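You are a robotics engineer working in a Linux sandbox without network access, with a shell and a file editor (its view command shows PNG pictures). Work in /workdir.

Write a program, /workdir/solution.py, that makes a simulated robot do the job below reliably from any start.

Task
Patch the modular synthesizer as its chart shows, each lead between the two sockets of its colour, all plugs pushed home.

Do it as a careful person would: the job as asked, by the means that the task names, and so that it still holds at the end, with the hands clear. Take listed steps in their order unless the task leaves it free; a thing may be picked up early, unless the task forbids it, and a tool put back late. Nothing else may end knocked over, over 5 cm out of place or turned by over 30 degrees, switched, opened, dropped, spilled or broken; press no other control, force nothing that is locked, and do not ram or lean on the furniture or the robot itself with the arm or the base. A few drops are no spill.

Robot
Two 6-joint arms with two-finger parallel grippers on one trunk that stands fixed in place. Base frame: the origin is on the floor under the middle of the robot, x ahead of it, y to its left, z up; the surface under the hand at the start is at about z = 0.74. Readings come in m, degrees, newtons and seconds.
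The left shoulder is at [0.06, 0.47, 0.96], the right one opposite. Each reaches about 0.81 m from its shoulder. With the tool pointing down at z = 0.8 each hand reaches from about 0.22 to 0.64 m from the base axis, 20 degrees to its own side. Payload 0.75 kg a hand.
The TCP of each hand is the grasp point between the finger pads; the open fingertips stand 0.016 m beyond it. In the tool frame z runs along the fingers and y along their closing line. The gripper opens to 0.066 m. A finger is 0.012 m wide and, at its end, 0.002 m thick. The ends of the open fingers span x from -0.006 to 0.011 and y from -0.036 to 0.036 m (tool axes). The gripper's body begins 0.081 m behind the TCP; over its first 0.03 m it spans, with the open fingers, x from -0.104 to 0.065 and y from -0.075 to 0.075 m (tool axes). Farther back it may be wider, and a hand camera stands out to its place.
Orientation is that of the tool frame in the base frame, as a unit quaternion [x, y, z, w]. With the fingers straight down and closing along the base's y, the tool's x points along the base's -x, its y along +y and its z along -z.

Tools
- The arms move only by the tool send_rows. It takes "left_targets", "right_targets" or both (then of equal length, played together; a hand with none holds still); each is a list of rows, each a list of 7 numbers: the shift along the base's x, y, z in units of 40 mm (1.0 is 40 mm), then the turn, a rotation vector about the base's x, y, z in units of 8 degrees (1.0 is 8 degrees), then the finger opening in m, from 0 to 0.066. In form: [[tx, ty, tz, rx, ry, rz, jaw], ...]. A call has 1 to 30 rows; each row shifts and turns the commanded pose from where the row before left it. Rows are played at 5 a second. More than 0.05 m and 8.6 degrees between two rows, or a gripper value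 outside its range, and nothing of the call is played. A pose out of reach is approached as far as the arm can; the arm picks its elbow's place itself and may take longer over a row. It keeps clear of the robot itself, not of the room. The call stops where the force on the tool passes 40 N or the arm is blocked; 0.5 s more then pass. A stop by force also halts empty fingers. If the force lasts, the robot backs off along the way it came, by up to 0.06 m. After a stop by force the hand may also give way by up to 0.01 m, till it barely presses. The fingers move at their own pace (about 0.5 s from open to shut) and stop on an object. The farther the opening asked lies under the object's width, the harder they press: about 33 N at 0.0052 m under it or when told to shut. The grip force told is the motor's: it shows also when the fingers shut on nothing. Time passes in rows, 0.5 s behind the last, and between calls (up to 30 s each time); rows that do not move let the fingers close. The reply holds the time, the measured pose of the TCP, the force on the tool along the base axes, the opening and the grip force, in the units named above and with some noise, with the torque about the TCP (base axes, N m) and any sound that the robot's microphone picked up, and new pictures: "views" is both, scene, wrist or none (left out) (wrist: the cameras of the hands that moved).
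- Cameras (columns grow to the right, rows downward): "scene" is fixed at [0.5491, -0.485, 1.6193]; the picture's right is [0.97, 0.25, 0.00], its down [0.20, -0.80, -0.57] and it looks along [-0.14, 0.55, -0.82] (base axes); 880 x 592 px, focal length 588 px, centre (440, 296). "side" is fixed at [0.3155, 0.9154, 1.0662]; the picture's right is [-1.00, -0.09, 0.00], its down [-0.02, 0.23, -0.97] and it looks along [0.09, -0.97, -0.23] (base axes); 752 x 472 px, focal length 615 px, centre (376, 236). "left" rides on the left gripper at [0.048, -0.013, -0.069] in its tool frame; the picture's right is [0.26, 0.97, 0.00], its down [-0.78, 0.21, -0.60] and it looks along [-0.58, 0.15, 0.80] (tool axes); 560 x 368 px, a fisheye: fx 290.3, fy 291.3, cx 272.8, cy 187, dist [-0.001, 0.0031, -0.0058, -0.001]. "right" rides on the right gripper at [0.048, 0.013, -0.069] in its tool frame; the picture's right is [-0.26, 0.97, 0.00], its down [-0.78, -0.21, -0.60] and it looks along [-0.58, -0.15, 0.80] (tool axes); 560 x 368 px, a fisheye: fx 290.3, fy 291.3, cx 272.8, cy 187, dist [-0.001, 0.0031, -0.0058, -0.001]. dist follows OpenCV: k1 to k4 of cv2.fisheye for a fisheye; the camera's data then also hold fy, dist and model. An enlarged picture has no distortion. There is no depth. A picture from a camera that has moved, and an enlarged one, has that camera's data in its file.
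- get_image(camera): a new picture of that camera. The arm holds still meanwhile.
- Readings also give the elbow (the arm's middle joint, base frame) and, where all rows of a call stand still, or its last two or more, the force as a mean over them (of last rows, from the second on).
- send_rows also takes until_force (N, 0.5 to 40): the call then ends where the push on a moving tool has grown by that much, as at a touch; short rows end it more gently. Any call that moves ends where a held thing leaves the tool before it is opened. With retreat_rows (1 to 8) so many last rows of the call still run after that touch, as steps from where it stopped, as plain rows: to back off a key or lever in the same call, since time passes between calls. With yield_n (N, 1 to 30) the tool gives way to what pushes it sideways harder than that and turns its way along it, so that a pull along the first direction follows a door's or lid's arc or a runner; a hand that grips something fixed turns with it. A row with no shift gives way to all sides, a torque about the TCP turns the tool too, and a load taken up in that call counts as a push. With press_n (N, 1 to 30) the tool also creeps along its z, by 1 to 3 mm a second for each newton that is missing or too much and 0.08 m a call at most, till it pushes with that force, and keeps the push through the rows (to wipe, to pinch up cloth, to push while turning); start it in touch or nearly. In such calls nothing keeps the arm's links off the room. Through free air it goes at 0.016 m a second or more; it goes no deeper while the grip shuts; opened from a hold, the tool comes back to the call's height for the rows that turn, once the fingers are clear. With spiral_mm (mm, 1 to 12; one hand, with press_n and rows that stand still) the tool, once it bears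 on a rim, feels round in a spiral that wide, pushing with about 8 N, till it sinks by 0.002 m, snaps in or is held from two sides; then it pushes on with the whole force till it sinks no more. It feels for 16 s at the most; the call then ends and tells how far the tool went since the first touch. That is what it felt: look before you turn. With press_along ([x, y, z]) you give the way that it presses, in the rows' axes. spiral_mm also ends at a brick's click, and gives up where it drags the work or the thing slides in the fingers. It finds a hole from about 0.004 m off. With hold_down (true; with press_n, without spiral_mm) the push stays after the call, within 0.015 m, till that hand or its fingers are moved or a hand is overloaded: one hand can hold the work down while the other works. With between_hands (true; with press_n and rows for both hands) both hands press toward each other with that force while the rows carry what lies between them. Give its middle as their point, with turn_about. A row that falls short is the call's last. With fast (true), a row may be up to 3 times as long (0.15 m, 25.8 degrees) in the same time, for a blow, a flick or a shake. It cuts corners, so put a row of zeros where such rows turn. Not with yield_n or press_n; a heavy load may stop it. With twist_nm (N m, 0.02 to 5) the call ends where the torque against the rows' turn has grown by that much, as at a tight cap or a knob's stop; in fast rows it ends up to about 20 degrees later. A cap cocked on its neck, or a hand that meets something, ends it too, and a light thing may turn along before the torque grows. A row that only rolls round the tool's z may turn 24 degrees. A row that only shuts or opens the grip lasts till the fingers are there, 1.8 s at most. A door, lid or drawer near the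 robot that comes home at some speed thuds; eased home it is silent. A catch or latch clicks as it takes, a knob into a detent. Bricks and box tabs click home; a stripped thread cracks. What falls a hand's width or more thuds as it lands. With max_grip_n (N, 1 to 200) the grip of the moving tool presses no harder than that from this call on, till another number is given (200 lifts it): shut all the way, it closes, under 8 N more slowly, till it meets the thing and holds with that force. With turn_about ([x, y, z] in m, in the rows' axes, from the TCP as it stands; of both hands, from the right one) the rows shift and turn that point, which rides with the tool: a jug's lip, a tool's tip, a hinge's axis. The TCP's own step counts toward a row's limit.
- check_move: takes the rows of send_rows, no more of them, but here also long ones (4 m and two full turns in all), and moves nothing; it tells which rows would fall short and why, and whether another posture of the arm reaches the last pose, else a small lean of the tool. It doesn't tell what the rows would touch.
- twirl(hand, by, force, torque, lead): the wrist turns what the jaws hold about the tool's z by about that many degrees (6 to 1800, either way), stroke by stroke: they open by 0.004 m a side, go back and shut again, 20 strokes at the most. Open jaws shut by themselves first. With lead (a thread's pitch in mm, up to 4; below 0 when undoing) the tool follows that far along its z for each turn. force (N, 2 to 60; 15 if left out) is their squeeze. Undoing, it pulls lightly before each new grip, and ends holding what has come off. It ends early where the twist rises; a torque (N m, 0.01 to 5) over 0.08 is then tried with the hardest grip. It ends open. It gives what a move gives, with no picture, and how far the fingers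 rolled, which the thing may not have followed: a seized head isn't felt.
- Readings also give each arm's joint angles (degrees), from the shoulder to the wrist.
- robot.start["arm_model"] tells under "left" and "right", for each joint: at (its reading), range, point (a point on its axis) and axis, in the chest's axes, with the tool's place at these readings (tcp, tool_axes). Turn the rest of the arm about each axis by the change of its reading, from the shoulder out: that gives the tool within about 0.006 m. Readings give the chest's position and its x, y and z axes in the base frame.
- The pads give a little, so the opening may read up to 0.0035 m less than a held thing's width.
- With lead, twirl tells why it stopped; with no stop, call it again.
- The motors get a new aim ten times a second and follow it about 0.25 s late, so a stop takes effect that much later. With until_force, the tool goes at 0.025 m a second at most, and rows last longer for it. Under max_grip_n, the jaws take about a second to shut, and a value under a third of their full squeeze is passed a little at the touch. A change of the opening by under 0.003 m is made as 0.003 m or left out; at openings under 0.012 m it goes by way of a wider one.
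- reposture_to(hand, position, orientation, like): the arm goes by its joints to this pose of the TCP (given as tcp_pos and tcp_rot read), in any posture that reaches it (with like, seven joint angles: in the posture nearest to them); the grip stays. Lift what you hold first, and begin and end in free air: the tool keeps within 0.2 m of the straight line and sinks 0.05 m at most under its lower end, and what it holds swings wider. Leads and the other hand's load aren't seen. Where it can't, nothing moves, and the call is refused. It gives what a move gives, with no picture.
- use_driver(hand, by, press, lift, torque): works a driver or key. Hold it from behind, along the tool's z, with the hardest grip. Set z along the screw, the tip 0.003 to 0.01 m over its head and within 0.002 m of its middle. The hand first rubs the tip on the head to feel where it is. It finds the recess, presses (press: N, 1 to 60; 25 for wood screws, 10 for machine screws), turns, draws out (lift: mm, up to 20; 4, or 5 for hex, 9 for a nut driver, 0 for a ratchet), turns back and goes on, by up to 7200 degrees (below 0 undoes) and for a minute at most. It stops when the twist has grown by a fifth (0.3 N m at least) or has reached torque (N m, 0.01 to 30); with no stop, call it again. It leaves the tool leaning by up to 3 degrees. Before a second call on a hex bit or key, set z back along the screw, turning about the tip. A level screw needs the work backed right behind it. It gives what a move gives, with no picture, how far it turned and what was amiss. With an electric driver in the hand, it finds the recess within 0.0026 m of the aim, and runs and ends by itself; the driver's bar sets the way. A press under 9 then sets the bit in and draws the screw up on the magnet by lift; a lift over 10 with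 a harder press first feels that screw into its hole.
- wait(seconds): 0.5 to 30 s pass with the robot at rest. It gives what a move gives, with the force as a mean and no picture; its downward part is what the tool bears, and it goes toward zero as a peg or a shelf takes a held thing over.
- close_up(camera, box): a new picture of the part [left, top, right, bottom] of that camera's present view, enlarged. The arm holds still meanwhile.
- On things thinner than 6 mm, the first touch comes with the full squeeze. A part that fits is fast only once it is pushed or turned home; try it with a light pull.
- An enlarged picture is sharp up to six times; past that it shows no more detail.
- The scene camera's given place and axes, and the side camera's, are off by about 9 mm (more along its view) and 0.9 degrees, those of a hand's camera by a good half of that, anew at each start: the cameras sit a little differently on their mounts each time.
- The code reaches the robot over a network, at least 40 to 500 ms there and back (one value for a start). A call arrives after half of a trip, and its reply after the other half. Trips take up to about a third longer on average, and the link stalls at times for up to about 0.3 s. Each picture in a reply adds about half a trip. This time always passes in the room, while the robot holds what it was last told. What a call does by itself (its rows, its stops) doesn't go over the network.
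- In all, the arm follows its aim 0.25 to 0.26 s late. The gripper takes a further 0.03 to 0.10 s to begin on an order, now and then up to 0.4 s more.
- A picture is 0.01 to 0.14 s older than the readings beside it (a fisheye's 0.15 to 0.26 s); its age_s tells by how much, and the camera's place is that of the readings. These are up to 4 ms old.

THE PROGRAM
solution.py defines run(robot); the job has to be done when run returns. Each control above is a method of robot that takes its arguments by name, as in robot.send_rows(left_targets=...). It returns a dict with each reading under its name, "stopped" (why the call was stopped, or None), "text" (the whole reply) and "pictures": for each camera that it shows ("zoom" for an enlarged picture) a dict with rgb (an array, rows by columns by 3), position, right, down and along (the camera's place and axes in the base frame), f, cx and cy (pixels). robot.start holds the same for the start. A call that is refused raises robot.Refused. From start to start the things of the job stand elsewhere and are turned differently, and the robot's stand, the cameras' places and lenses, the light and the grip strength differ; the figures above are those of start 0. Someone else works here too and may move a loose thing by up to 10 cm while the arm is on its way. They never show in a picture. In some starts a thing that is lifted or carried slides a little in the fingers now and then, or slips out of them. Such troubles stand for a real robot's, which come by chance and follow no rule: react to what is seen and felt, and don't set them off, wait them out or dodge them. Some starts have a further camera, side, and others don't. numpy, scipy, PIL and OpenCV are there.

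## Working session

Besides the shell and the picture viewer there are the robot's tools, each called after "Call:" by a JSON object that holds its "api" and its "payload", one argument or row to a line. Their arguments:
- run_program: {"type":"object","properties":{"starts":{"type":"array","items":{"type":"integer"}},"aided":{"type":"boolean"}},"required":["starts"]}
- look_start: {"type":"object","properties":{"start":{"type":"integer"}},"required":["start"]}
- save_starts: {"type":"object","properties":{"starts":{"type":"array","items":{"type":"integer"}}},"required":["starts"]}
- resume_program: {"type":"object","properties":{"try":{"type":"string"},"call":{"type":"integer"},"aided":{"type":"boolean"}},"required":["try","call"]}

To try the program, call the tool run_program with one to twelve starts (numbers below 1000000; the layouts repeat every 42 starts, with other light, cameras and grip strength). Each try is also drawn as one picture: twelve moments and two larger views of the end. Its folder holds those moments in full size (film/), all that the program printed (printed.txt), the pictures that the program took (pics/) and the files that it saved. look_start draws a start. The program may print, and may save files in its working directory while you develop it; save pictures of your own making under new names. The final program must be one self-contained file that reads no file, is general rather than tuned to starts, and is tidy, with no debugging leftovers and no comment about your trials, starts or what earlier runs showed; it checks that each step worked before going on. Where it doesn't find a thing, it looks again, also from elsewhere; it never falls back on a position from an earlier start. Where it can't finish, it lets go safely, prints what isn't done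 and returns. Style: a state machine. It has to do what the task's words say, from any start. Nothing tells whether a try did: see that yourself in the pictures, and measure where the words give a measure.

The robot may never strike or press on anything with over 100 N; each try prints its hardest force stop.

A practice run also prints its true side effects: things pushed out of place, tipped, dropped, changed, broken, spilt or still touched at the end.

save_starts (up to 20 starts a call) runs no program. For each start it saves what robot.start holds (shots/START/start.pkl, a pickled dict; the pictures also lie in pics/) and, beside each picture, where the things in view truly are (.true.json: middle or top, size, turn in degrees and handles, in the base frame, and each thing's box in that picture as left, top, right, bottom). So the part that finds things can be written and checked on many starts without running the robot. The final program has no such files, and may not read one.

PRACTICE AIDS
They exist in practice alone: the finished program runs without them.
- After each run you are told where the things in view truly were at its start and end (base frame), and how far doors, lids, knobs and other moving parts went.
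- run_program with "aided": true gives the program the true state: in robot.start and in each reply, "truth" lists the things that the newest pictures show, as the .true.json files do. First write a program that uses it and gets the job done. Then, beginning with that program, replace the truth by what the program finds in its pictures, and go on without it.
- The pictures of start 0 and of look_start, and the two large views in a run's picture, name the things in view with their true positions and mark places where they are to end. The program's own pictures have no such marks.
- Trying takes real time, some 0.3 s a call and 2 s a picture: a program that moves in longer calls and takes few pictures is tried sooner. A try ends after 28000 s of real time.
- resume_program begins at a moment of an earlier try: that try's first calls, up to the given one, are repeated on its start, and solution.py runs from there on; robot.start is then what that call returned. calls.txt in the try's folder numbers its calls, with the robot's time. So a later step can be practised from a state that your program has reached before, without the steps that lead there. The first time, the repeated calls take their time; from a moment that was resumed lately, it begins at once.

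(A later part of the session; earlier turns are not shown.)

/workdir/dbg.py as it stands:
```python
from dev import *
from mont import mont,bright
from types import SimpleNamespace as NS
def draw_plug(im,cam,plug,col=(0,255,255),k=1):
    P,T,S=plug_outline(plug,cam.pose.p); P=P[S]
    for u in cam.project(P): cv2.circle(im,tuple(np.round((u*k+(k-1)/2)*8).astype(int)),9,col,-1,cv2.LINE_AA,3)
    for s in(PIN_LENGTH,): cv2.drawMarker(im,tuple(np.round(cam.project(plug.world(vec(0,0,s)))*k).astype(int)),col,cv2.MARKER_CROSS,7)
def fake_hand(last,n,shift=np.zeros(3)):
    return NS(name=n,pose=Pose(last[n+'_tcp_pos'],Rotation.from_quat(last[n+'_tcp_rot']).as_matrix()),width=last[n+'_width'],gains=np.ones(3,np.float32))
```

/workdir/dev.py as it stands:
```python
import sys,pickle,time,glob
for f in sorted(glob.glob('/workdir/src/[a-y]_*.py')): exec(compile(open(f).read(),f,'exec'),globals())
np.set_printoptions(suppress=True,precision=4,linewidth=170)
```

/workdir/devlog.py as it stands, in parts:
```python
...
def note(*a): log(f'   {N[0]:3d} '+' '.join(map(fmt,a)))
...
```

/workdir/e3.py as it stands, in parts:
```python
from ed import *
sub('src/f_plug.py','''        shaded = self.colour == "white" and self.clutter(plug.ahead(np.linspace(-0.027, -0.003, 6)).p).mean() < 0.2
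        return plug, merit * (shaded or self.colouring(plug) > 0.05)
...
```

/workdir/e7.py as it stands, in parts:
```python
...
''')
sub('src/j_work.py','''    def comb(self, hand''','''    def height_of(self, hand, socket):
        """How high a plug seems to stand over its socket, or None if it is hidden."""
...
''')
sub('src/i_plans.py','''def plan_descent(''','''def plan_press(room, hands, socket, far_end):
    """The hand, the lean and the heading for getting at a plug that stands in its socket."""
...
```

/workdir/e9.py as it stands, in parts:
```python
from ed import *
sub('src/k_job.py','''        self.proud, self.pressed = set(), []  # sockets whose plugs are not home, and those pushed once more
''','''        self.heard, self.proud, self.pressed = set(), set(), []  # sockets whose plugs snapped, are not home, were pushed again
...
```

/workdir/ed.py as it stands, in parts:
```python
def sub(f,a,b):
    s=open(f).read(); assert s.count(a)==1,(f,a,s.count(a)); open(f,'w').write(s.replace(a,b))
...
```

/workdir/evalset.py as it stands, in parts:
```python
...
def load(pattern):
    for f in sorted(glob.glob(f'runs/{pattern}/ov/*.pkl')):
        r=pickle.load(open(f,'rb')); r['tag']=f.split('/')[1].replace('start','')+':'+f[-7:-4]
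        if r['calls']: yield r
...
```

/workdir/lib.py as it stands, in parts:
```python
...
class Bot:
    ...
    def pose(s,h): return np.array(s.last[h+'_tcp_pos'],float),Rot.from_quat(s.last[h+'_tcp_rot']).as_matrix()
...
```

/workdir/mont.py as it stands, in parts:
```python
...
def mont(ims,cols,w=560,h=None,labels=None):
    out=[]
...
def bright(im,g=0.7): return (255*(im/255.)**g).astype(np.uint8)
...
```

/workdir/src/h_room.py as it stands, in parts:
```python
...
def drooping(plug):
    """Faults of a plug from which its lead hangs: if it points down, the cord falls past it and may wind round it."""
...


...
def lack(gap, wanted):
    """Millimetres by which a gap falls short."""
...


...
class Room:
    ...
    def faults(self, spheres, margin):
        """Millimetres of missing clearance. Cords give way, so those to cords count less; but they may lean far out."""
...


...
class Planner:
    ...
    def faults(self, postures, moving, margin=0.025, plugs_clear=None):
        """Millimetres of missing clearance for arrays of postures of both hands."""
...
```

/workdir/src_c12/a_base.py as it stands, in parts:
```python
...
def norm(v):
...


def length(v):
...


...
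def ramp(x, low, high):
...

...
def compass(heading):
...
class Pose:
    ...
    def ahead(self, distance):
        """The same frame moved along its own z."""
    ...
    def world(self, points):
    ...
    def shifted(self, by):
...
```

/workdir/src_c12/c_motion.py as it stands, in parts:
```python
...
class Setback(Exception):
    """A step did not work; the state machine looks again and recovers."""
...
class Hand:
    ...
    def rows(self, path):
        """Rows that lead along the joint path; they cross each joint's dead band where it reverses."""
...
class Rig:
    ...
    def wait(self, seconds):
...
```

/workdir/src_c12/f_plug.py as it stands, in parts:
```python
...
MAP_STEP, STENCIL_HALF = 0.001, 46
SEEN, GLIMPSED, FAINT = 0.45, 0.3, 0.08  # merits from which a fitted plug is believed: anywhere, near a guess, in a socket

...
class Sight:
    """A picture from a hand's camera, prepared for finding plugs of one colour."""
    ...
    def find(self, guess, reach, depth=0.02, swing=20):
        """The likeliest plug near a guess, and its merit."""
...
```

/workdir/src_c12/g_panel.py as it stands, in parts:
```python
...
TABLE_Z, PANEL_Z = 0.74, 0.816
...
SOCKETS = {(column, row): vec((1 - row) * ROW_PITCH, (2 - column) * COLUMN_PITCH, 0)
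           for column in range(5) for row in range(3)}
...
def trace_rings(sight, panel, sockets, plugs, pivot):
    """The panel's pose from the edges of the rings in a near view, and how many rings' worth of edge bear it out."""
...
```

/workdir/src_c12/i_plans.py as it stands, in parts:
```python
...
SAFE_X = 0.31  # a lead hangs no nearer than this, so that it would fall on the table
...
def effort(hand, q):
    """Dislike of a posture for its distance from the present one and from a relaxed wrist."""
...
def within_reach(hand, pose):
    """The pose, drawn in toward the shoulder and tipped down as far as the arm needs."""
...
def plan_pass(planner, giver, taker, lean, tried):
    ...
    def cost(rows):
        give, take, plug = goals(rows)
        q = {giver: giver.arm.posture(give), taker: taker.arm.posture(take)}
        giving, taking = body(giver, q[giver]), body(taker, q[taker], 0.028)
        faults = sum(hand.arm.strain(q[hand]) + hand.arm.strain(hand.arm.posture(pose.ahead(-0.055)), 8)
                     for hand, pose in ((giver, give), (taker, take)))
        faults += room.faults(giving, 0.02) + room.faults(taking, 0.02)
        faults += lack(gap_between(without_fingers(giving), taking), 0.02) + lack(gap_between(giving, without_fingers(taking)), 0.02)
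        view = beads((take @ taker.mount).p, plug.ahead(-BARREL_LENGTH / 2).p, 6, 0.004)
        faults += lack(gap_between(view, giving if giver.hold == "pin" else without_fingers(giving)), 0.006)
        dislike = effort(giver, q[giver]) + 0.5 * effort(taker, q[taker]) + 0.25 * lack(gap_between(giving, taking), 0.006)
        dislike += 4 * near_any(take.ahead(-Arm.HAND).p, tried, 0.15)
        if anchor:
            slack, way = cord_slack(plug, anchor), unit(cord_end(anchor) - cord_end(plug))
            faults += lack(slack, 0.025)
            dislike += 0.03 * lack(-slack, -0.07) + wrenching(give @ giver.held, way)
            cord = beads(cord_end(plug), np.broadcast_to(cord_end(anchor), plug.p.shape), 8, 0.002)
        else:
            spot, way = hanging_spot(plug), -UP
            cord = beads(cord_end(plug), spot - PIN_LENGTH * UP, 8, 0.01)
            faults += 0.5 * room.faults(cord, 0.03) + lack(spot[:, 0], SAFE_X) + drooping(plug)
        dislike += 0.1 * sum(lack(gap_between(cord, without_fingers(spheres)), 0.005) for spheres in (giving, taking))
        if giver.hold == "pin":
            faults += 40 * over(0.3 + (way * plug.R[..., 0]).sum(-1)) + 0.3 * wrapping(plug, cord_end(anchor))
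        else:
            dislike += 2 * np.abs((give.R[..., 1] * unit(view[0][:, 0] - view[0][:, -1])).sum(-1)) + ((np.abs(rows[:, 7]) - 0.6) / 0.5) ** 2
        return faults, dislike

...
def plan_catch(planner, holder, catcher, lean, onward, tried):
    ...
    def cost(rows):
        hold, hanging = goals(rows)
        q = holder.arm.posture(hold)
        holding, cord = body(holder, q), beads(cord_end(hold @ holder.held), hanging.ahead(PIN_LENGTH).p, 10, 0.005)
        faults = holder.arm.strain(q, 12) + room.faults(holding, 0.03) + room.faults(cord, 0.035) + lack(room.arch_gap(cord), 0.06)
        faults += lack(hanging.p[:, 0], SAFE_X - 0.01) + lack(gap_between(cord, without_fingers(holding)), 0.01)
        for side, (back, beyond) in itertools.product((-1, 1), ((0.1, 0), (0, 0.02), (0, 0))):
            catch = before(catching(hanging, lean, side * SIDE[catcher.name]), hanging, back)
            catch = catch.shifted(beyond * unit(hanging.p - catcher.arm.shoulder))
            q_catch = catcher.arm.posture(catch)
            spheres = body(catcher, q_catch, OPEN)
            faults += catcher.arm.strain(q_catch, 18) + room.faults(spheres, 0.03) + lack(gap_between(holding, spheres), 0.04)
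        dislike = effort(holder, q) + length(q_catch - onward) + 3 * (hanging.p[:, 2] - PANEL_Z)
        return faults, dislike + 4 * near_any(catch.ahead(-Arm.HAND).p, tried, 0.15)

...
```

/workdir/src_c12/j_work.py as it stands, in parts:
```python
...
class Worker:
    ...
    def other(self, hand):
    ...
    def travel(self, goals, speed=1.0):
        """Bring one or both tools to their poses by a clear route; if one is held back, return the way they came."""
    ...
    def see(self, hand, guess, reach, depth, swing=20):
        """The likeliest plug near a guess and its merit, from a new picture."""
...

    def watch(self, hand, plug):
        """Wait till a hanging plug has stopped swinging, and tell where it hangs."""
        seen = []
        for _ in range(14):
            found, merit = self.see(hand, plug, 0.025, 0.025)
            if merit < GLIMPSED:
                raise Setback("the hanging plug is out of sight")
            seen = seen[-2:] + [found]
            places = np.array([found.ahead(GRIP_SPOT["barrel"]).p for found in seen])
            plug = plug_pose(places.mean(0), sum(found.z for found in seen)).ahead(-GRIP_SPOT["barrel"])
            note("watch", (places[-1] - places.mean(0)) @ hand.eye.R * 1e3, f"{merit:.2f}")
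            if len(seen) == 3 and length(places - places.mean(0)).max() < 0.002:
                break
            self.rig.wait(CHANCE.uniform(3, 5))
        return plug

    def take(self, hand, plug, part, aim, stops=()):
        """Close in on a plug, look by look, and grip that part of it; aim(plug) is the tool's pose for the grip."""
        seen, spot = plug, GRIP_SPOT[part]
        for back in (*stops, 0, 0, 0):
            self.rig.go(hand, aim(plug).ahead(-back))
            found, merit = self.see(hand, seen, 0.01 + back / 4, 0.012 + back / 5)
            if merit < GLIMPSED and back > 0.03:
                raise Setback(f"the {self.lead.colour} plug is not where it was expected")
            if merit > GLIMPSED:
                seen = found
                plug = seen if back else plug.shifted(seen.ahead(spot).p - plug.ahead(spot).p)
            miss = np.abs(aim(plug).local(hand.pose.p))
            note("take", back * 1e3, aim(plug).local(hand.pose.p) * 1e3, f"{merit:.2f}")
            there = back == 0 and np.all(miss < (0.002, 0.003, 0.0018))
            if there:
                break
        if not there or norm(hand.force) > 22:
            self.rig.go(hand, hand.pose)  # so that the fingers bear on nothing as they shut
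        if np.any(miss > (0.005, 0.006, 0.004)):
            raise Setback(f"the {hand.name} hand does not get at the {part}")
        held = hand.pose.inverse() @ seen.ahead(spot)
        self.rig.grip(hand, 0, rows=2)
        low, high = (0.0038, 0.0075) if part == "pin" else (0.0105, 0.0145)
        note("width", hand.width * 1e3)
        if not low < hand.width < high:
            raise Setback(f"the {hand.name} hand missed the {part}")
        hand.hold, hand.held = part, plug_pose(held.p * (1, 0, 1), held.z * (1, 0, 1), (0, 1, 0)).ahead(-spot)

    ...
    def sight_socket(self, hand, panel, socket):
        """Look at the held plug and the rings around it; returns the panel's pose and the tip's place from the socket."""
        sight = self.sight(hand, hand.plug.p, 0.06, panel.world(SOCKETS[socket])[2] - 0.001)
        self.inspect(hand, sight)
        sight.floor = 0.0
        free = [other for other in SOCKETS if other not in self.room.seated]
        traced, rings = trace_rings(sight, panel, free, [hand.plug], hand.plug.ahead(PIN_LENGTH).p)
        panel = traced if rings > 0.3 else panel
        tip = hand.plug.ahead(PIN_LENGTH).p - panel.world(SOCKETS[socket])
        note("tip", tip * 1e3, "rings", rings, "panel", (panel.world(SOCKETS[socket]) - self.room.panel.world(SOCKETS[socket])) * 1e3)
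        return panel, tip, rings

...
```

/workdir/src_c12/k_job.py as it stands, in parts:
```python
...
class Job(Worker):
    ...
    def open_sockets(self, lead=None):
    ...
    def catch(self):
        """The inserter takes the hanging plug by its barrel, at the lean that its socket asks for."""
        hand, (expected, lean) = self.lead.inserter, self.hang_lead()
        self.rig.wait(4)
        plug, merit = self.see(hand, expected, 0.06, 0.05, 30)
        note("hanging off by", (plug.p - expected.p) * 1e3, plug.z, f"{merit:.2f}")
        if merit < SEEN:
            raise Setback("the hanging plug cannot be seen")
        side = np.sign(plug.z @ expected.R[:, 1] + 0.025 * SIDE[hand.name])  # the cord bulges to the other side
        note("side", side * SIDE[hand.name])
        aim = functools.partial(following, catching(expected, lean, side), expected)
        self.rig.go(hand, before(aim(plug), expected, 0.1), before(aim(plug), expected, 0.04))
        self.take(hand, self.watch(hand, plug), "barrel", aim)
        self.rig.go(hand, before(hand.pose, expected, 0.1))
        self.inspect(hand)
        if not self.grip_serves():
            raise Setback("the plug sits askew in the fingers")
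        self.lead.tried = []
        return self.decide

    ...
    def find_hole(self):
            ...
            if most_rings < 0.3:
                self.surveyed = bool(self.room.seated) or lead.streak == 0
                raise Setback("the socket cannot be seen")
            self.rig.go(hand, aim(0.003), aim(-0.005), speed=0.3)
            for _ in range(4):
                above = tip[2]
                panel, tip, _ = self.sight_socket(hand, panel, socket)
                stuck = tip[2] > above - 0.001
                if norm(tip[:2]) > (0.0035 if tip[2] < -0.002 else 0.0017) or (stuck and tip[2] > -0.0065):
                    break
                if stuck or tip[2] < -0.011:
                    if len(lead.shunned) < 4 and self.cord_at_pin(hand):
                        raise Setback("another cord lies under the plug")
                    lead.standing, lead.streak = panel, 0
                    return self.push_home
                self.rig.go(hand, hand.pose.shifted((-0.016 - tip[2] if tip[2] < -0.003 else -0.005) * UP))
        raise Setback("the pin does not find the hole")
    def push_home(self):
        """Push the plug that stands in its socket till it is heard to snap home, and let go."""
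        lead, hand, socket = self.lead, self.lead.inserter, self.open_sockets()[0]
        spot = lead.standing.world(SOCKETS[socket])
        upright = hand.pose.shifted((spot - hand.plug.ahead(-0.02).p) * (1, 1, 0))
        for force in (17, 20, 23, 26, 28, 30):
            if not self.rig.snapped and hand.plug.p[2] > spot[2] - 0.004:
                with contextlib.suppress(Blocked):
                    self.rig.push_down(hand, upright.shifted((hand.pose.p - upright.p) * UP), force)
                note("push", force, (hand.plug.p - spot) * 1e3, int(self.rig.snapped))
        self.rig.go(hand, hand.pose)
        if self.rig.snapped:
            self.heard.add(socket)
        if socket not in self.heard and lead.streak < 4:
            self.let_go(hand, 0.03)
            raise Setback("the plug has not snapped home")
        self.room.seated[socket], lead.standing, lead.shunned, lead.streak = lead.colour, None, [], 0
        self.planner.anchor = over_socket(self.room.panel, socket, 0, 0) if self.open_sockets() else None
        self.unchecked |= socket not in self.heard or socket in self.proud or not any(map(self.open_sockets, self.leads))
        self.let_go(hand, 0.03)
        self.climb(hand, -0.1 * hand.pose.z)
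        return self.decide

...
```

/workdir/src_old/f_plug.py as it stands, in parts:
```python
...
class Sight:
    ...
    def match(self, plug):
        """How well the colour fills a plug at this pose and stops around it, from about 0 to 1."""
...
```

View /workdir/v/m.png

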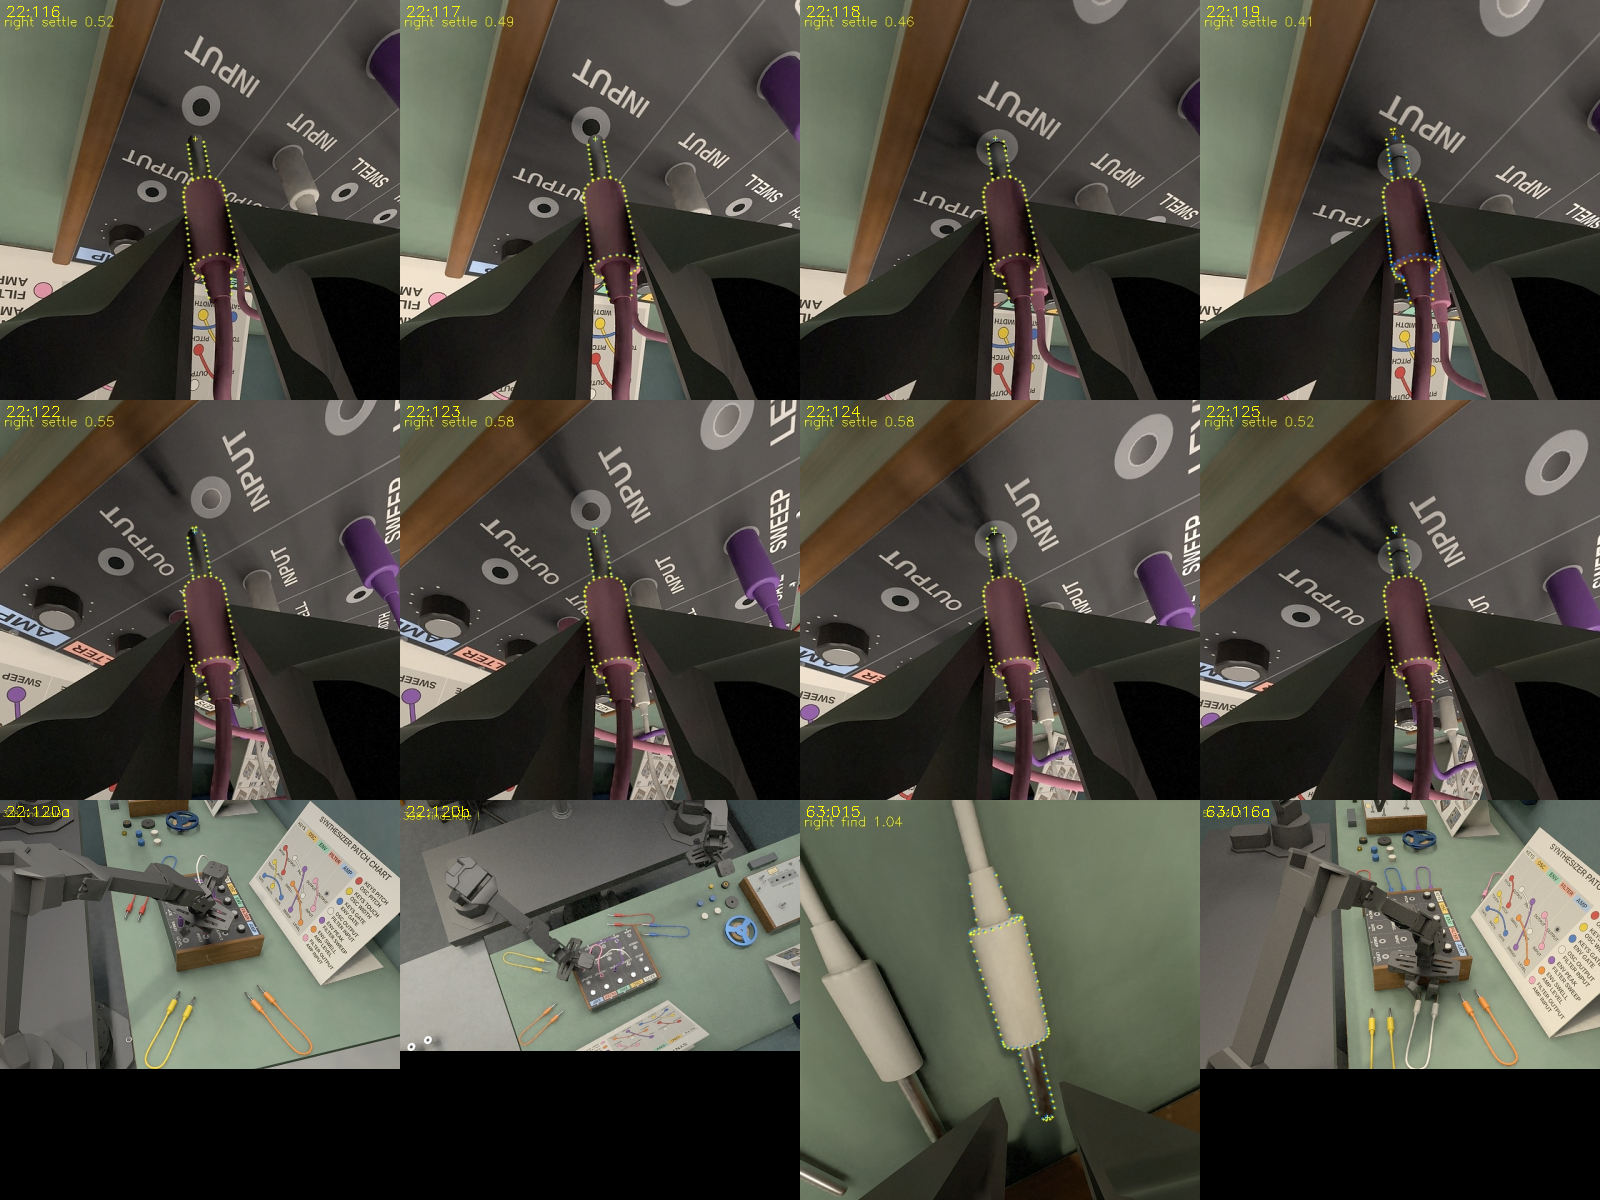

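```bash
cd /workdir && grep -l "not where it was expected" runs/*/notes.txt | tr '\n' ' '; python3 - <<'E'
from ed import *
sub('src/j_work.py','''            if merit < GLIMPSED and back > 0.03:
''','''            if back > 0.03 and merit < (SEEN if self.lead.misses < 8 else GLIMPSED):
''')
sub('src/i_plans.py','''            faults += 0.5 * room.faults(cord, 0.03) + lack(spot[:, 0], SAFE_X) + drooping(plug)
''','''            faults += 0.5 * room.faults(cord, 0.03) + lack(spot[:, 0], SAFE_X) + drooping(plug)
            dislike += 0.02 * lack(plug.p[:, 0], SAFE_X)
''')
sub('src/i_plans.py','''        dislike = effort(holder, q) + length(q_catch - onward) + 3 * (hanging.p[:, 2] - PANEL_Z)
''','''        dislike = effort(holder, q) + length(q_catch - onward) + 3 * (hanging.p[:, 2] - PANEL_Z) + 0.02 * lack(rows[:, 0], SAFE_X)
''')
sub('src/k_job.py','''        self.rig.wait(4)
        plug, merit = self.see(hand, expected, 0.06, 0.05, 30)
        note("hanging off by", (plug.p - expected.p) * 1e3, plug.z, f"{merit:.2f}")
        if merit < SEEN:
''','''        self.rig.wait(4)
        plug, merit = self.see(hand, expected, 0.06, 0.05, 30)
        note("hanging off by", (plug.p - expected.p) * 1e3, plug.z, f"{merit:.2f}")
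        if merit < PLAIN:
            plug, merit = max((plug, merit), self.see(hand, expected, 0.13, 0.1, 30), key=lambda fit: fit[1])
            note("hanging off by", (plug.p - expected.p) * 1e3, plug.z, f"{merit:.2f}")
        if merit < SEEN:
''')
sub('src/f_plug.py','SEEN, GLIMPSED, FAINT = 0.45, 0.3, 0.08  # merits from which a fitted plug is believed: anywhere, near a guess, in a socket',
 'PLAIN, SEEN, GLIMPSED, FAINT = 0.6, 0.45, 0.3, 0.08  # merits from which a fit is believed: at once, anywhere, near a guess, in a socket')
sub('src/k_job.py','''if norm(tip[:2]) > (0.0035 if tip[2] < -0.002 else 0.0017) or''','''if norm(tip[:2]) > np.interp(-tip[2], (0.001, 0.002, 0.006, 0.012), (0.0017, 0.0035, 0.0035, 0.006)) or''')
E
grep -h "hanging off" runs/038*/notes.txt | awk '{print $NF}' | sort -n | head -20 | tr '\n' ' '; cat src/g_panel.py
```

```text
runs/022_start2/notes.txt runs/022_start3/notes.txt runs/025_start1/notes.txt runs/025_start2/notes.txt runs/025_start3/notes.txt runs/026_start4/notes.txt runs/032_start19/notes.txt runs/032_start21/notes.txt runs/033_start16/notes.txt runs/033_start21/notes.txt runs/033_start25/notes.txt runs/033_start27/notes.txt 0.19 0.28 0.32 0.49 0.51 0.56 0.63 0.73 0.75 0.81 0.82 0.82 0.84 0.88 0.88 0.90 0.91 0.93 0.94 0.95 # The panel's frame has its origin on the middle socket, x toward the knobs and z up.
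TABLE_Z, PANEL_Z = 0.74, 0.816
COLUMN_PITCH, ROW_PITCH, RING_RADIUS, HOLE_RADIUS = 0.055, 0.05284, 0.008, 0.0037
SOCKETS = {(column, row): vec((1 - row) * ROW_PITCH, (2 - column) * COLUMN_PITCH, 0)
           for column in range(5) for row in range(3)}


def gray_of(camera):
    return cv2.cvtColor(camera.rgb, cv2.COLOR_RGB2GRAY)


def ring_response(gray, step):
    """How much each spot of a top view looks like the middle of a bright socket ring on the dark panel."""
    n = int(0.0115 / step)
    rows, columns = np.mgrid[-n:n + 1, -n:n + 1] * step
    radius, angle = np.hypot(rows, columns), np.arctan2(rows, columns)
    light, contrasts = np.log(gray.astype(np.float32) + 12), []
    for k in range(6):
        sector = np.cos(angle - k * math.pi / 3) > 0.8
        ring, around = (((radius > low) & (radius < high) & sector).astype(np.float32)
                        for low, high in ((0.0045, 0.0076), (0.0086, 0.0114)))
        contrasts.append(cv2.filter2D(light, -1, ring / ring.sum() - around / around.sum()))
    return np.clip(np.mean(contrasts, 0) - np.std(contrasts, 0), 0, 1)


def summit(values):
    """The position, finer than a cell, and the height of a map's top; no height where it lies on the border."""
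    i, j = np.unravel_index(values.argmax(), values.shape)
    if not (0 < i < values.shape[0] - 1 and 0 < j < values.shape[1] - 1):
        return vec(i, j), 0.0
    fine = [0.5 * (a - c) / min(a - 2 * b + c, -1e-9) for a, b, c in (values[i - 1:i + 2, j], values[i, j - 1:j + 2])]
    return vec(i, j) + fine, float(values[i, j])


def solve_pose(camera, pose, points, pixels, sway=0.03, lean=0.1):
    """The pose near a guess that puts its points on the pixels, and each point's miss in pixels."""
    def moved(x):
        return Pose(pose.p + x[:3], turn(x[3:]) @ pose.R)

    def misses(x):
        return np.r_[(camera.project(moved(x).world(points)) - pixels).ravel(), x[:3] / sway, x[3:] / lean]

    best = least_squares(misses, np.zeros(6), loss="soft_l1", x_scale=[1e-3] * 3 + [1e-2] * 3)
    return moved(best.x), np.linalg.norm(best.fun[:-6].reshape(-1, 2), axis=1)


def find_rings(camera):
    """The panel's pose from a picture of all its sockets, and how many rings bear it out."""
    gray, step = gray_of(camera), 0.001
    points = plane_points(Pose((0.43, 0, PANEL_Z), np.eye(3)), 0.25, 0.4, step)
    votes = cv2.dilate(ring_response(camera.sample(gray, points), step), np.ones((9, 9)))
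    votes, points = np.pad(np.minimum(votes, 0.45)[::3, ::3], 60), points[::3, ::3]
    grid, (height, width), best = np.array(list(SOCKETS.values())), points.shape[:2], -1
    for yaw, scale in itertools.product(np.radians(np.arange(-44, 45, 2)), np.linspace(0.92, 1.08, 5)):
        cells = 60 + np.round(grid @ rot_z(yaw).T * scale / (3 * step)).astype(int)
        tally = sum(votes[i:i + height, j:j + width] for i, j, _ in cells)
        if tally.max() > best:
            best, middle = tally.max(), points[np.unravel_index(tally.argmax(), tally.shape)]
            pose = Pose(camera.pose.p + (middle - camera.pose.p) / scale, rot_z(yaw))
    return fit_rings(camera, pose, grid, (0.012, 0.005, 0.003))


def fit_rings(camera, pose, sockets, reaches, least=6, lean=0.1):
    """The panel's pose near a guess, from the rings of these sockets, and how many of them bear it out."""
    gray = gray_of(camera)
    for reach in reaches:
        found, pixels = [], []
        for socket in sockets:
            patch = plane_points(Pose(pose.world(socket), pose.R), reach + 0.012, reach + 0.012, 0.0005)
            place, strength = summit(ring_response(camera.sample(gray, patch), 0.0005)[24:-24, 24:-24])
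            if strength > 0.12:
                found.append(socket)
                pixels.append(camera.project(pose.world(socket + np.r_[place * 0.0005 - reach, 0])))
        if len(found) < least:
            return pose, 0
        pose, misses = solve_pose(camera, pose, np.array(found), np.array(pixels), lean=lean)
    return pose, int((misses < 2).sum())


def behind_plug(plug, eye, points):
    """Which of the points a plug hides from the eye."""
    centres = plug.ahead(np.linspace(PIN_LENGTH, -PLUG_BACK, 18)).p - eye
    radii = np.where(np.arange(18) < 7, PIN_RADIUS + 0.001, BARREL_RADIUS + 0.0015)
    return (length(np.cross(unit(points - eye)[:, None], centres)) < radii).any(1)


def trace_rings(sight, panel, sockets, plugs, pivot):
    """The panel's pose from the edges of the rings in a near view, and how many rings' worth of edge bear it out."""
    spokes = np.array([compass(angle) for angle in range(0, 360, 18)])
    rims = np.concatenate([SOCKETS[socket] + radius * spokes for socket in sockets for radius in (RING_RADIUS, HOLE_RADIUS)])
    shown = sight.visible(panel.world(rims))
    for plug in plugs:
        shown &= ~behind_plug(plug, sight.eye, panel.world(rims))
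    if shown.sum() < 20:
        return panel, 0.0
    rims, tangents = rims[shown], np.resize(np.cross(UP, spokes), rims.shape)[shown] @ panel.R.T
    sigma, pixels_per_metre = vec(0.005, 0.005, 0.004, 0.012, 0.012, 0.02), sight.camera.focal[0] / norm(pivot - sight.eye)
    steps = np.array([(x, y, 0, 0, 0, 0) for x, y in itertools.product(np.linspace(-0.009, 0.009, 7), repeat=2)])
    for reach, keep in ((0.002, 6), (0.001, 2), (0.0006, 1)):
        points = nudged(panel, steps, pivot).spread(rims)
        step, support = sight.edges.pull(panel.R, points, tangents, True, pivot, np.diag(sigma ** -2), steps,
                                         max(3, round(reach * pixels_per_metre)))
        order = np.argsort(-support.sum(1))[:keep]
        steps, rings = (steps + step)[order], support[order[0]].sum() / 40
    return nudged(panel, steps[0], pivot), rings


def solve_offsets(views, hands):
    """Find the joints' offsets that make all views of the level panel agree; returns the panel's pose.

    A view holds a hand, its joint readings and the panel's pose in its tool frame.
    """
    spread = np.tile((0.01, 0.015, 0.015, 0.04, 0.04, 0.04), len(hands))

    def panel_at(x):
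        return Pose((x[0], x[1], PANEL_Z), rot_z(x[2]))

    def misses(x):
        panel, offsets, found = panel_at(x), x[3:].reshape(-1, 6), [x[3:] / spread]
        for hand, q, seen in views:
            there = hand.arm.forward(q + offsets[hands.index(hand)]) @ seen
            found += [(there.p - panel.p) / 0.0015, rotvec_of(there.R @ panel.R.T) / 0.005]
        return np.concatenate(found)

    best = least_squares(misses, np.r_[0.43, np.zeros(2 + len(spread))], loss="soft_l1", f_scale=2).x
    for hand, offsets in zip(hands, best[3:].reshape(-1, 6)):
        hand.q, hand.offsets = hand.q + offsets - hand.offsets, offsets
        hand.pose = hand.arm.forward(hand.q)
    return panel_at(best)
```

```bash
cd /workdir && cat > t65.py <<'E'
import pickle,sys,time
import dev
from dbg import *
from mont import mont
ims=[]
for n in (141,149,152,161,174):
    r=pickle.load(open(f'runs/038_start47/ov/{n:03d}.pkl','rb'))
    s=Sight(r['cam'],r['hand'],r['colour'],r['other'],r['floor'])
    name,a,k,res=r['calls'][0]; t=time.time()
    p,m=s.find(a[0],0.13,0.1,30); print(n,res[1],m,(p.p-a[0].p)*1e3,time.time()-t)
    im=bright(r['cam'].rgb[:,:,::-1]).copy(); draw_plug(im,r['cam'],p,(0,255,255)); ims.append(im)
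cv2.imwrite('v/m.png',mont(ims,5,320))
E
python3 t65.py
```

```text
141 1.0335204604216521 1.0324911391286289 [-36.2778 -38.1288 -30.2584] 2.37481427192688
149 0.48551672171374116 0.8878676158946841 [-47.5521 -77.2625 -18.8444] 2.4702484607696533
152 0.32010918166685953 0.9326045327045418 [-67.0848 -58.231   -5.315 ] 2.526418685913086
161 1.1548826876254707 1.1686511280929601 [  5.2723 -26.713   11.1314] 2.5388545989990234
174 0.9785627973891884 0.9765960710704391 [26.1763  3.6754 -1.8593] 2.5639352798461914
```

View /workdir/v/m.png

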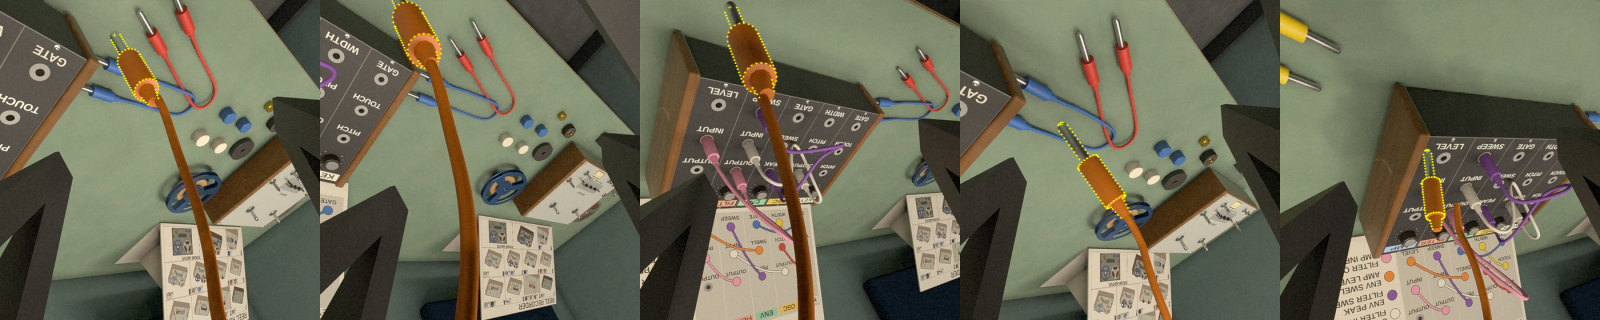

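```bash
cd /workdir && grep -h "hanging off" runs/038*/notes.txt | tr -d '[]' | awk '{printf "%.0f\n", sqrt($5*$5+$6*$6+$7*$7)}' | sort -n | tr '\n' ' '; python3 - <<'E'
from ed import *
sub('src/k_job.py','''        self.rig.wait(4)
        plug, merit = self.see(hand, expected, 0.06, 0.05, 30)
        note("hanging off by", (plug.p - expected.p) * 1e3, plug.z, f"{merit:.2f}")
        if merit < PLAIN:
            plug, merit = max((plug, merit), self.see(hand, expected, 0.13, 0.1, 30), key=lambda fit: fit[1])
            note("hanging off by", (plug.p - expected.p) * 1e3, plug.z, f"{merit:.2f}")
        if merit < SEEN:
            raise Setback("the hanging plug cannot be seen")
''','''        plug = self.find_hanging(hand, expected)
''')
sub('src/j_work.py','''    def watch(self, hand, plug):
''','''    def find_hanging(self, hand, expected):
        """See where a plug hangs; if that is far from where it should, the other hand brings it there."""
        holder = self.other(hand)
        for _ in range(3):
            self.rig.wait(4)
            plug, merit = self.see(hand, expected, 0.06, 0.05, 30)
            if merit < PLAIN:
                plug, merit = max((plug, merit), self.see(hand, expected, 0.13, 0.1, 30), key=lambda fit: fit[1])
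            note("hanging off by", (plug.p - expected.p) * 1e3, plug.z, f"{merit:.2f}")
            if merit < SEEN:
                raise Setback("the hanging plug cannot be seen")
            if norm(plug.p - expected.p) < 0.055:
                return plug
            self.travel({holder: within_reach(holder, holder.pose.shifted(0.8 * (expected.p - plug.p)))}, 0.4)
        raise Setback("the plug does not hang where it can be caught")

    def watch(self, hand, plug):
''')
E
cat fake.py | head -60
```

```text
5 6 8 8 8 10 10 10 11 11 11 11 11 11 11 12 13 13 14 14 14 14 15 15 15 16 16 16 16 16 17 17 17 17 18 18 19 19 19 19 19 20 21 21 21 22 22 22 22 23 23 23 25 25 26 26 26 26 26 27 27 27 28 28 28 28 28 29 29 29 30 30 30 30 31 32 33 34 34 34 35 35 35 37 38 38 39 47 61 61 61 63 73 "offline kinematic check of the planning over many layouts"
import dev,json,sys
from dbg import *
dev.DEV_CHART=[('purple',((2,0),(3,2))),('red',((0,0),(1,1))),('yellow',((0,1),(1,2))),('blue',((0,2),(2,2))),('white',((1,0),(3,1))),('orange',((2,1),(4,2))),('pink',((3,0),(4,1)))]
dev.JOB_PATIENCE=10
OUT=[]
def note(*a):
    if a[0] in('travel','pass','catch','let hang') and a[1]>2: OUT.append(f'{a[0]}:{a[1]:.0f}')
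    if a[0]=='insert': OUT.append(f'{a[1][0]}{a[1][1]}@{a[4]:.0f}/{norm(a[7]):.0f}'+(f':{a[2]:.0f}' if a[2]>2 else ''))
    if a[0]=='pick': OUT.append(f'\n   {J.lead.colour} {a[1][0]}{a[2]}>{a[5][0]}'+(f':{a[3]:.0f}' if a[3]>2 else ''))
dev.note=note
class FRig(Rig):
    def play(s,paths):
        for h,p in paths.items():
            st=h.arm.strain(np.array(p),2).max()
            if st>0: OUT.append(f'LIMIT{st:.0f}')
            h.q=p[-1]; h.pose=h.arm.forward(h.q); h.width=h.width if h.hold else h.jaw
    def wait(s,t): pass
    def grip(s,h,o,rows=1): h.jaw=o; h.width=o
    def push_down(s,h,pose,f):
        s.go(h,h.pose.shifted((PANEL_Z-h.plug.p[2])*UP)); s.snapped=True
class F(Job):
    def __init__(s,n,rng):
        st=pickle.load(open(f'shots/{n%30}/start.pkl','rb')); super().__init__(NS(start=st,Refused=KeyError)); s.rig.__class__=FRig; s.rng=rng
        s.room.panel=Pose((rng.uniform(.35,.51),rng.uniform(-.12,.04),PANEL_Z),rot_z(math.radians(rng.uniform(-9,9))))
        s.plugs={}
        for c,x,side in(('red',-.1,1),('blue',-.03,1),('purple',.05,1),('pink',.15,1),('yellow',-.1,-1),('white',.0,-1),('orange',.1,-1)):
            p=s.room.panel.world(vec(x+rng.uniform(-.04,.04),side*rng.uniform(.2,.28),0)); p[0]=np.clip(p[0],.24,.64); p[2]=.747; ax=compass(-90*side+rng.uniform(-35,35))
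            s.plugs[c]=[(plug_pose(p+k*.02*np.cross(UP,ax),ax),.8) for k in(1,-1)]
    def step(s,state):
        try: return state()
        except Setback as e: OUT.append(f'!!{state.__name__}:{e}'); raise
    def calibrate(s): 
        s.park(*s.hands); s.leads=[Lead(*e) for e in dev.DEV_CHART]
        s.room.chart=Pose(s.room.panel.world(vec(s.rng.uniform(.275,.35),s.rng.uniform(-.02,.14),0.02)),rot_z(s.rng.uniform(-.19,.19))@rot_y(-CHART_SLOPE)); s.surveyed=True; return s.choose_lead
    def find_lead(s):
        f=s.plugs[s.lead.colour]; place=f[0][0].p; hand=min(s.hands,key=lambda h:norm(place-h.arm.shoulder)); s.park(s.other(hand)); hand.jaw=OPEN
        s.travel({hand:plan_view(hand,place,0.28)}); return NS(clutter=lambda p:0*p[...,0]),f
    def jog(s,p,d,a): return plug_pose(p.p+s.rng.normal(size=3)*d,turn(s.rng.normal(size=3)*math.radians(a))@p.z)
    def see(s,hand,guess,reach,*a,**k): return (s.jog(guess,0.015,4) if reach>0.05 else s.jog(guess,0.0005,0.5)),1
    def see_held(s,hand,holder): return s.jog(holder.plug,0.005,2)
    def inspect(s,*a): pass
    def watch(s,hand,plug): return plug
    def take(s,hand,plug,part,*a,**k):
        g=s.rig.grip
        def grip(h,o,rows=1): h.jaw=0; h.width=0.0047 if part=='pin' else 0.0125
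        s.rig.grip=grip
        try: super().take(hand,plug,part,*a,**k)
        finally: del s.rig.grip
        hand.held=swivelled(hand.held,s.rng.normal()*2)
    def sight_socket(s,hand,panel,socket): return panel,hand.plug.ahead(PIN_LENGTH).p-panel.world(SOCKETS[socket]),2
    def cord_at_pin(s,h): return False
    def height_of(s,h,k): return 0.0
if __name__=='__main__':
    import io
    for n in range(int(sys.argv[1]),int(sys.argv[2])):
        t=time.time(); J=F(n,np.random.default_rng(n)); OUT.clear()
        with contextlib.redirect_stdout(io.StringIO()): J.run()
        txt=' '.join(OUT)
        if len(sys.argv)<4: txt=' '.join(l for l in txt.split('\n') if ':' in l or 'LIMIT' in l)
```

```bash
cd /workdir && python3 - <<'E'
from ed import *
sub('src/g_panel.py','''def trace_rings(sight, panel, sockets, plugs, pivot):
    """The panel's pose from the edges of the rings in a near view, and how many rings' worth of edge bear it out."""
''','''def trace_rings(sight, panel, sockets, plugs, pivot, span):
    """The panel's pose, within a span of the guess, from the rings in a near view, and how many rings' worth of edge bear it out."""
''')
sub('src/g_panel.py','''    steps = np.array([(x, y, 0, 0, 0, 0) for x, y in itertools.product(np.linspace(-0.009, 0.009, 7), repeat=2)])
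''','''    steps = np.array([(x, y, 0, 0, 0, 0) for x, y in itertools.product(np.arange(-span, span + 0.001, 0.003), repeat=2)])
''')
E
cat > t66.py <<'E'
import pickle,sys,time,glob,re
import devlog
from dbg import *
Sight.__init__=devlog._init
class Refused(Exception): pass
rng=np.random.default_rng(0); res=[]
for d in sorted(glob.glob('runs/038_start*'))[int(sys.argv[1])::2]:
    for l in open(d+'/notes.txt'):
        m=re.match(r'(\d+) find_hole',l)
        if not m: continue
        j,n=pickle.load(open(f'{d}/cp/{m[1]}.pkl','rb'))[:2]
        r=pickle.load(open(f'{d}/ov/{n+1:03d}.pkl','rb'))
        s=Sight(r['cam'],r['hand'],r['colour'],r['other'],0); plug=r['calls'][0][3][0]
        free=[o for o in SOCKETS if o not in j.room.seated]; k=j.open_sockets()[0]; tip=plug.ahead(PIN_LENGTH).p
        p0,r0=trace_rings(s,j.room.panel,free,[plug],tip,0.009); t=time.time()
        p1,r1=trace_rings(s,j.room.panel,free,[plug],tip,0.024); t=time.time()-t
        off=j.room.panel.shifted(0.017*compass(rng.uniform(0,360)))
        p2,r2=trace_rings(s,off,free,[plug],tip,0.024)
        p3,r3=trace_rings(s,off,free,[plug],tip,0.009)
        e=[1e3*norm((p.world(SOCKETS[k])-p0.world(SOCKETS[k]))[:2]) for p in (p1,p2,p3)]
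        res.append([r0,r1,r2,r3,*e,t,1e3*norm((j.room.panel.world(SOCKETS[k])-p0.world(SOCKETS[k]))[:2])])
        if e[0]>1.5 or e[1]>3: print(d,n+1,k,np.round(res[-1],1))
res=np.array(res); print(len(res)); print(np.percentile(res,[0,10,50,90,100],axis=0).round(2))
E
python3 t66.py 0 > /tmp/a.txt & python3 t66.py 1; wait; cat /tmp/a.txt
```

```text
runs/038_start22 170 (4, 2) [2.4 2.4 1.8 1.2 0.  4.5 4.9 0.1 8.6]
runs/038_start26 221 (0, 1) [ 0.7  0.7  0.3  0.1  0.   4.8 15.3  0.   5.1]
85
[[ 0.53  0.53  0.29  0.06  0.    0.01  0.09  0.03  0.3 ]
 [ 0.79  0.79  0.75  0.18  0.    0.02  4.67  0.05  0.73]
 [ 2.03  2.03  1.79  0.46  0.    0.12 12.44  0.11  2.3 ]
 [ 4.04  4.04  3.23  1.08  0.    1.72 20.73  0.21  5.17]
 [ 6.36  6.36  5.83  2.88  0.    4.77 31.32  0.37  9.37]]
runs/038_start46 140 (4, 2) [2.3 2.3 1.6 1.6 0.  4.1 4.1 0.2 5.3]
85
[[ 0.58  0.58  0.53  0.06  0.    0.01  0.07  0.03  0.2 ]
 [ 0.84  0.84  0.78  0.17  0.    0.04  4.91  0.06  0.65]
 [ 2.    2.    1.54  0.42  0.    0.1  15.57  0.12  1.89]
 [ 4.02  4.02  3.61  1.11  0.    0.88 22.9   0.21  3.41]
 [ 4.95  4.95  4.09  3.95  0.04  4.1  29.89  0.31  5.29]]
```

```bash
cd /workdir && python3 - <<'E'
from ed import *
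sub('src/j_work.py','''        traced, rings = trace_rings(sight, panel, free, [hand.plug], hand.plug.ahead(PIN_LENGTH).p)
''','''        span = 0.024 if panel is self.room.panel else 0.009
        traced, rings = trace_rings(sight, panel, free, [hand.plug], hand.plug.ahead(PIN_LENGTH).p, span)
''')
sub('src/k_job.py','''        self.room.seated[socket], lead.standing, lead.shunned, lead.streak = lead.colour, None, [], 0
''','''        moved = (spot - self.room.panel.world(SOCKETS[socket])) * (1, 1, 0)
        self.room.panel = self.room.panel.shifted(moved * ramp(norm(moved), 0.005, 0.009))  # the box itself may have been pushed
        self.room.seated[socket], lead.standing, lead.shunned, lead.streak = lead.colour, None, [], 0
''')
E
(python3 fake.py 0 3 > /tmp/a.txt 2>&1 &) ; python3 fake.py 3 6; sleep 20; cat /tmp/a.txt; cp stub.py solution.py; cat stub.py
```

```text
3 [ 0.36 -0.08] 14 104s 
4 [ 0.5  -0.04] 14 110s    white rbarrel>r 10@14/0 31@115/24 travel:8 
5 [0.48 0.01] 14 123s 
0 [ 0.45 -0.08] 14 117s    pink lpin>r:8 30@94/12 pass:4 travel:11 41@44/0 
1 [0.43 0.03] 14 107s 
2 [ 0.39 -0.07] 14 111s 
import sys; sys.path.insert(0,'/workdir')
from devlog import *
def run(robot): main(robot,peek=('push_home',),stop=lambda j,n:j.setbacks>11)
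```

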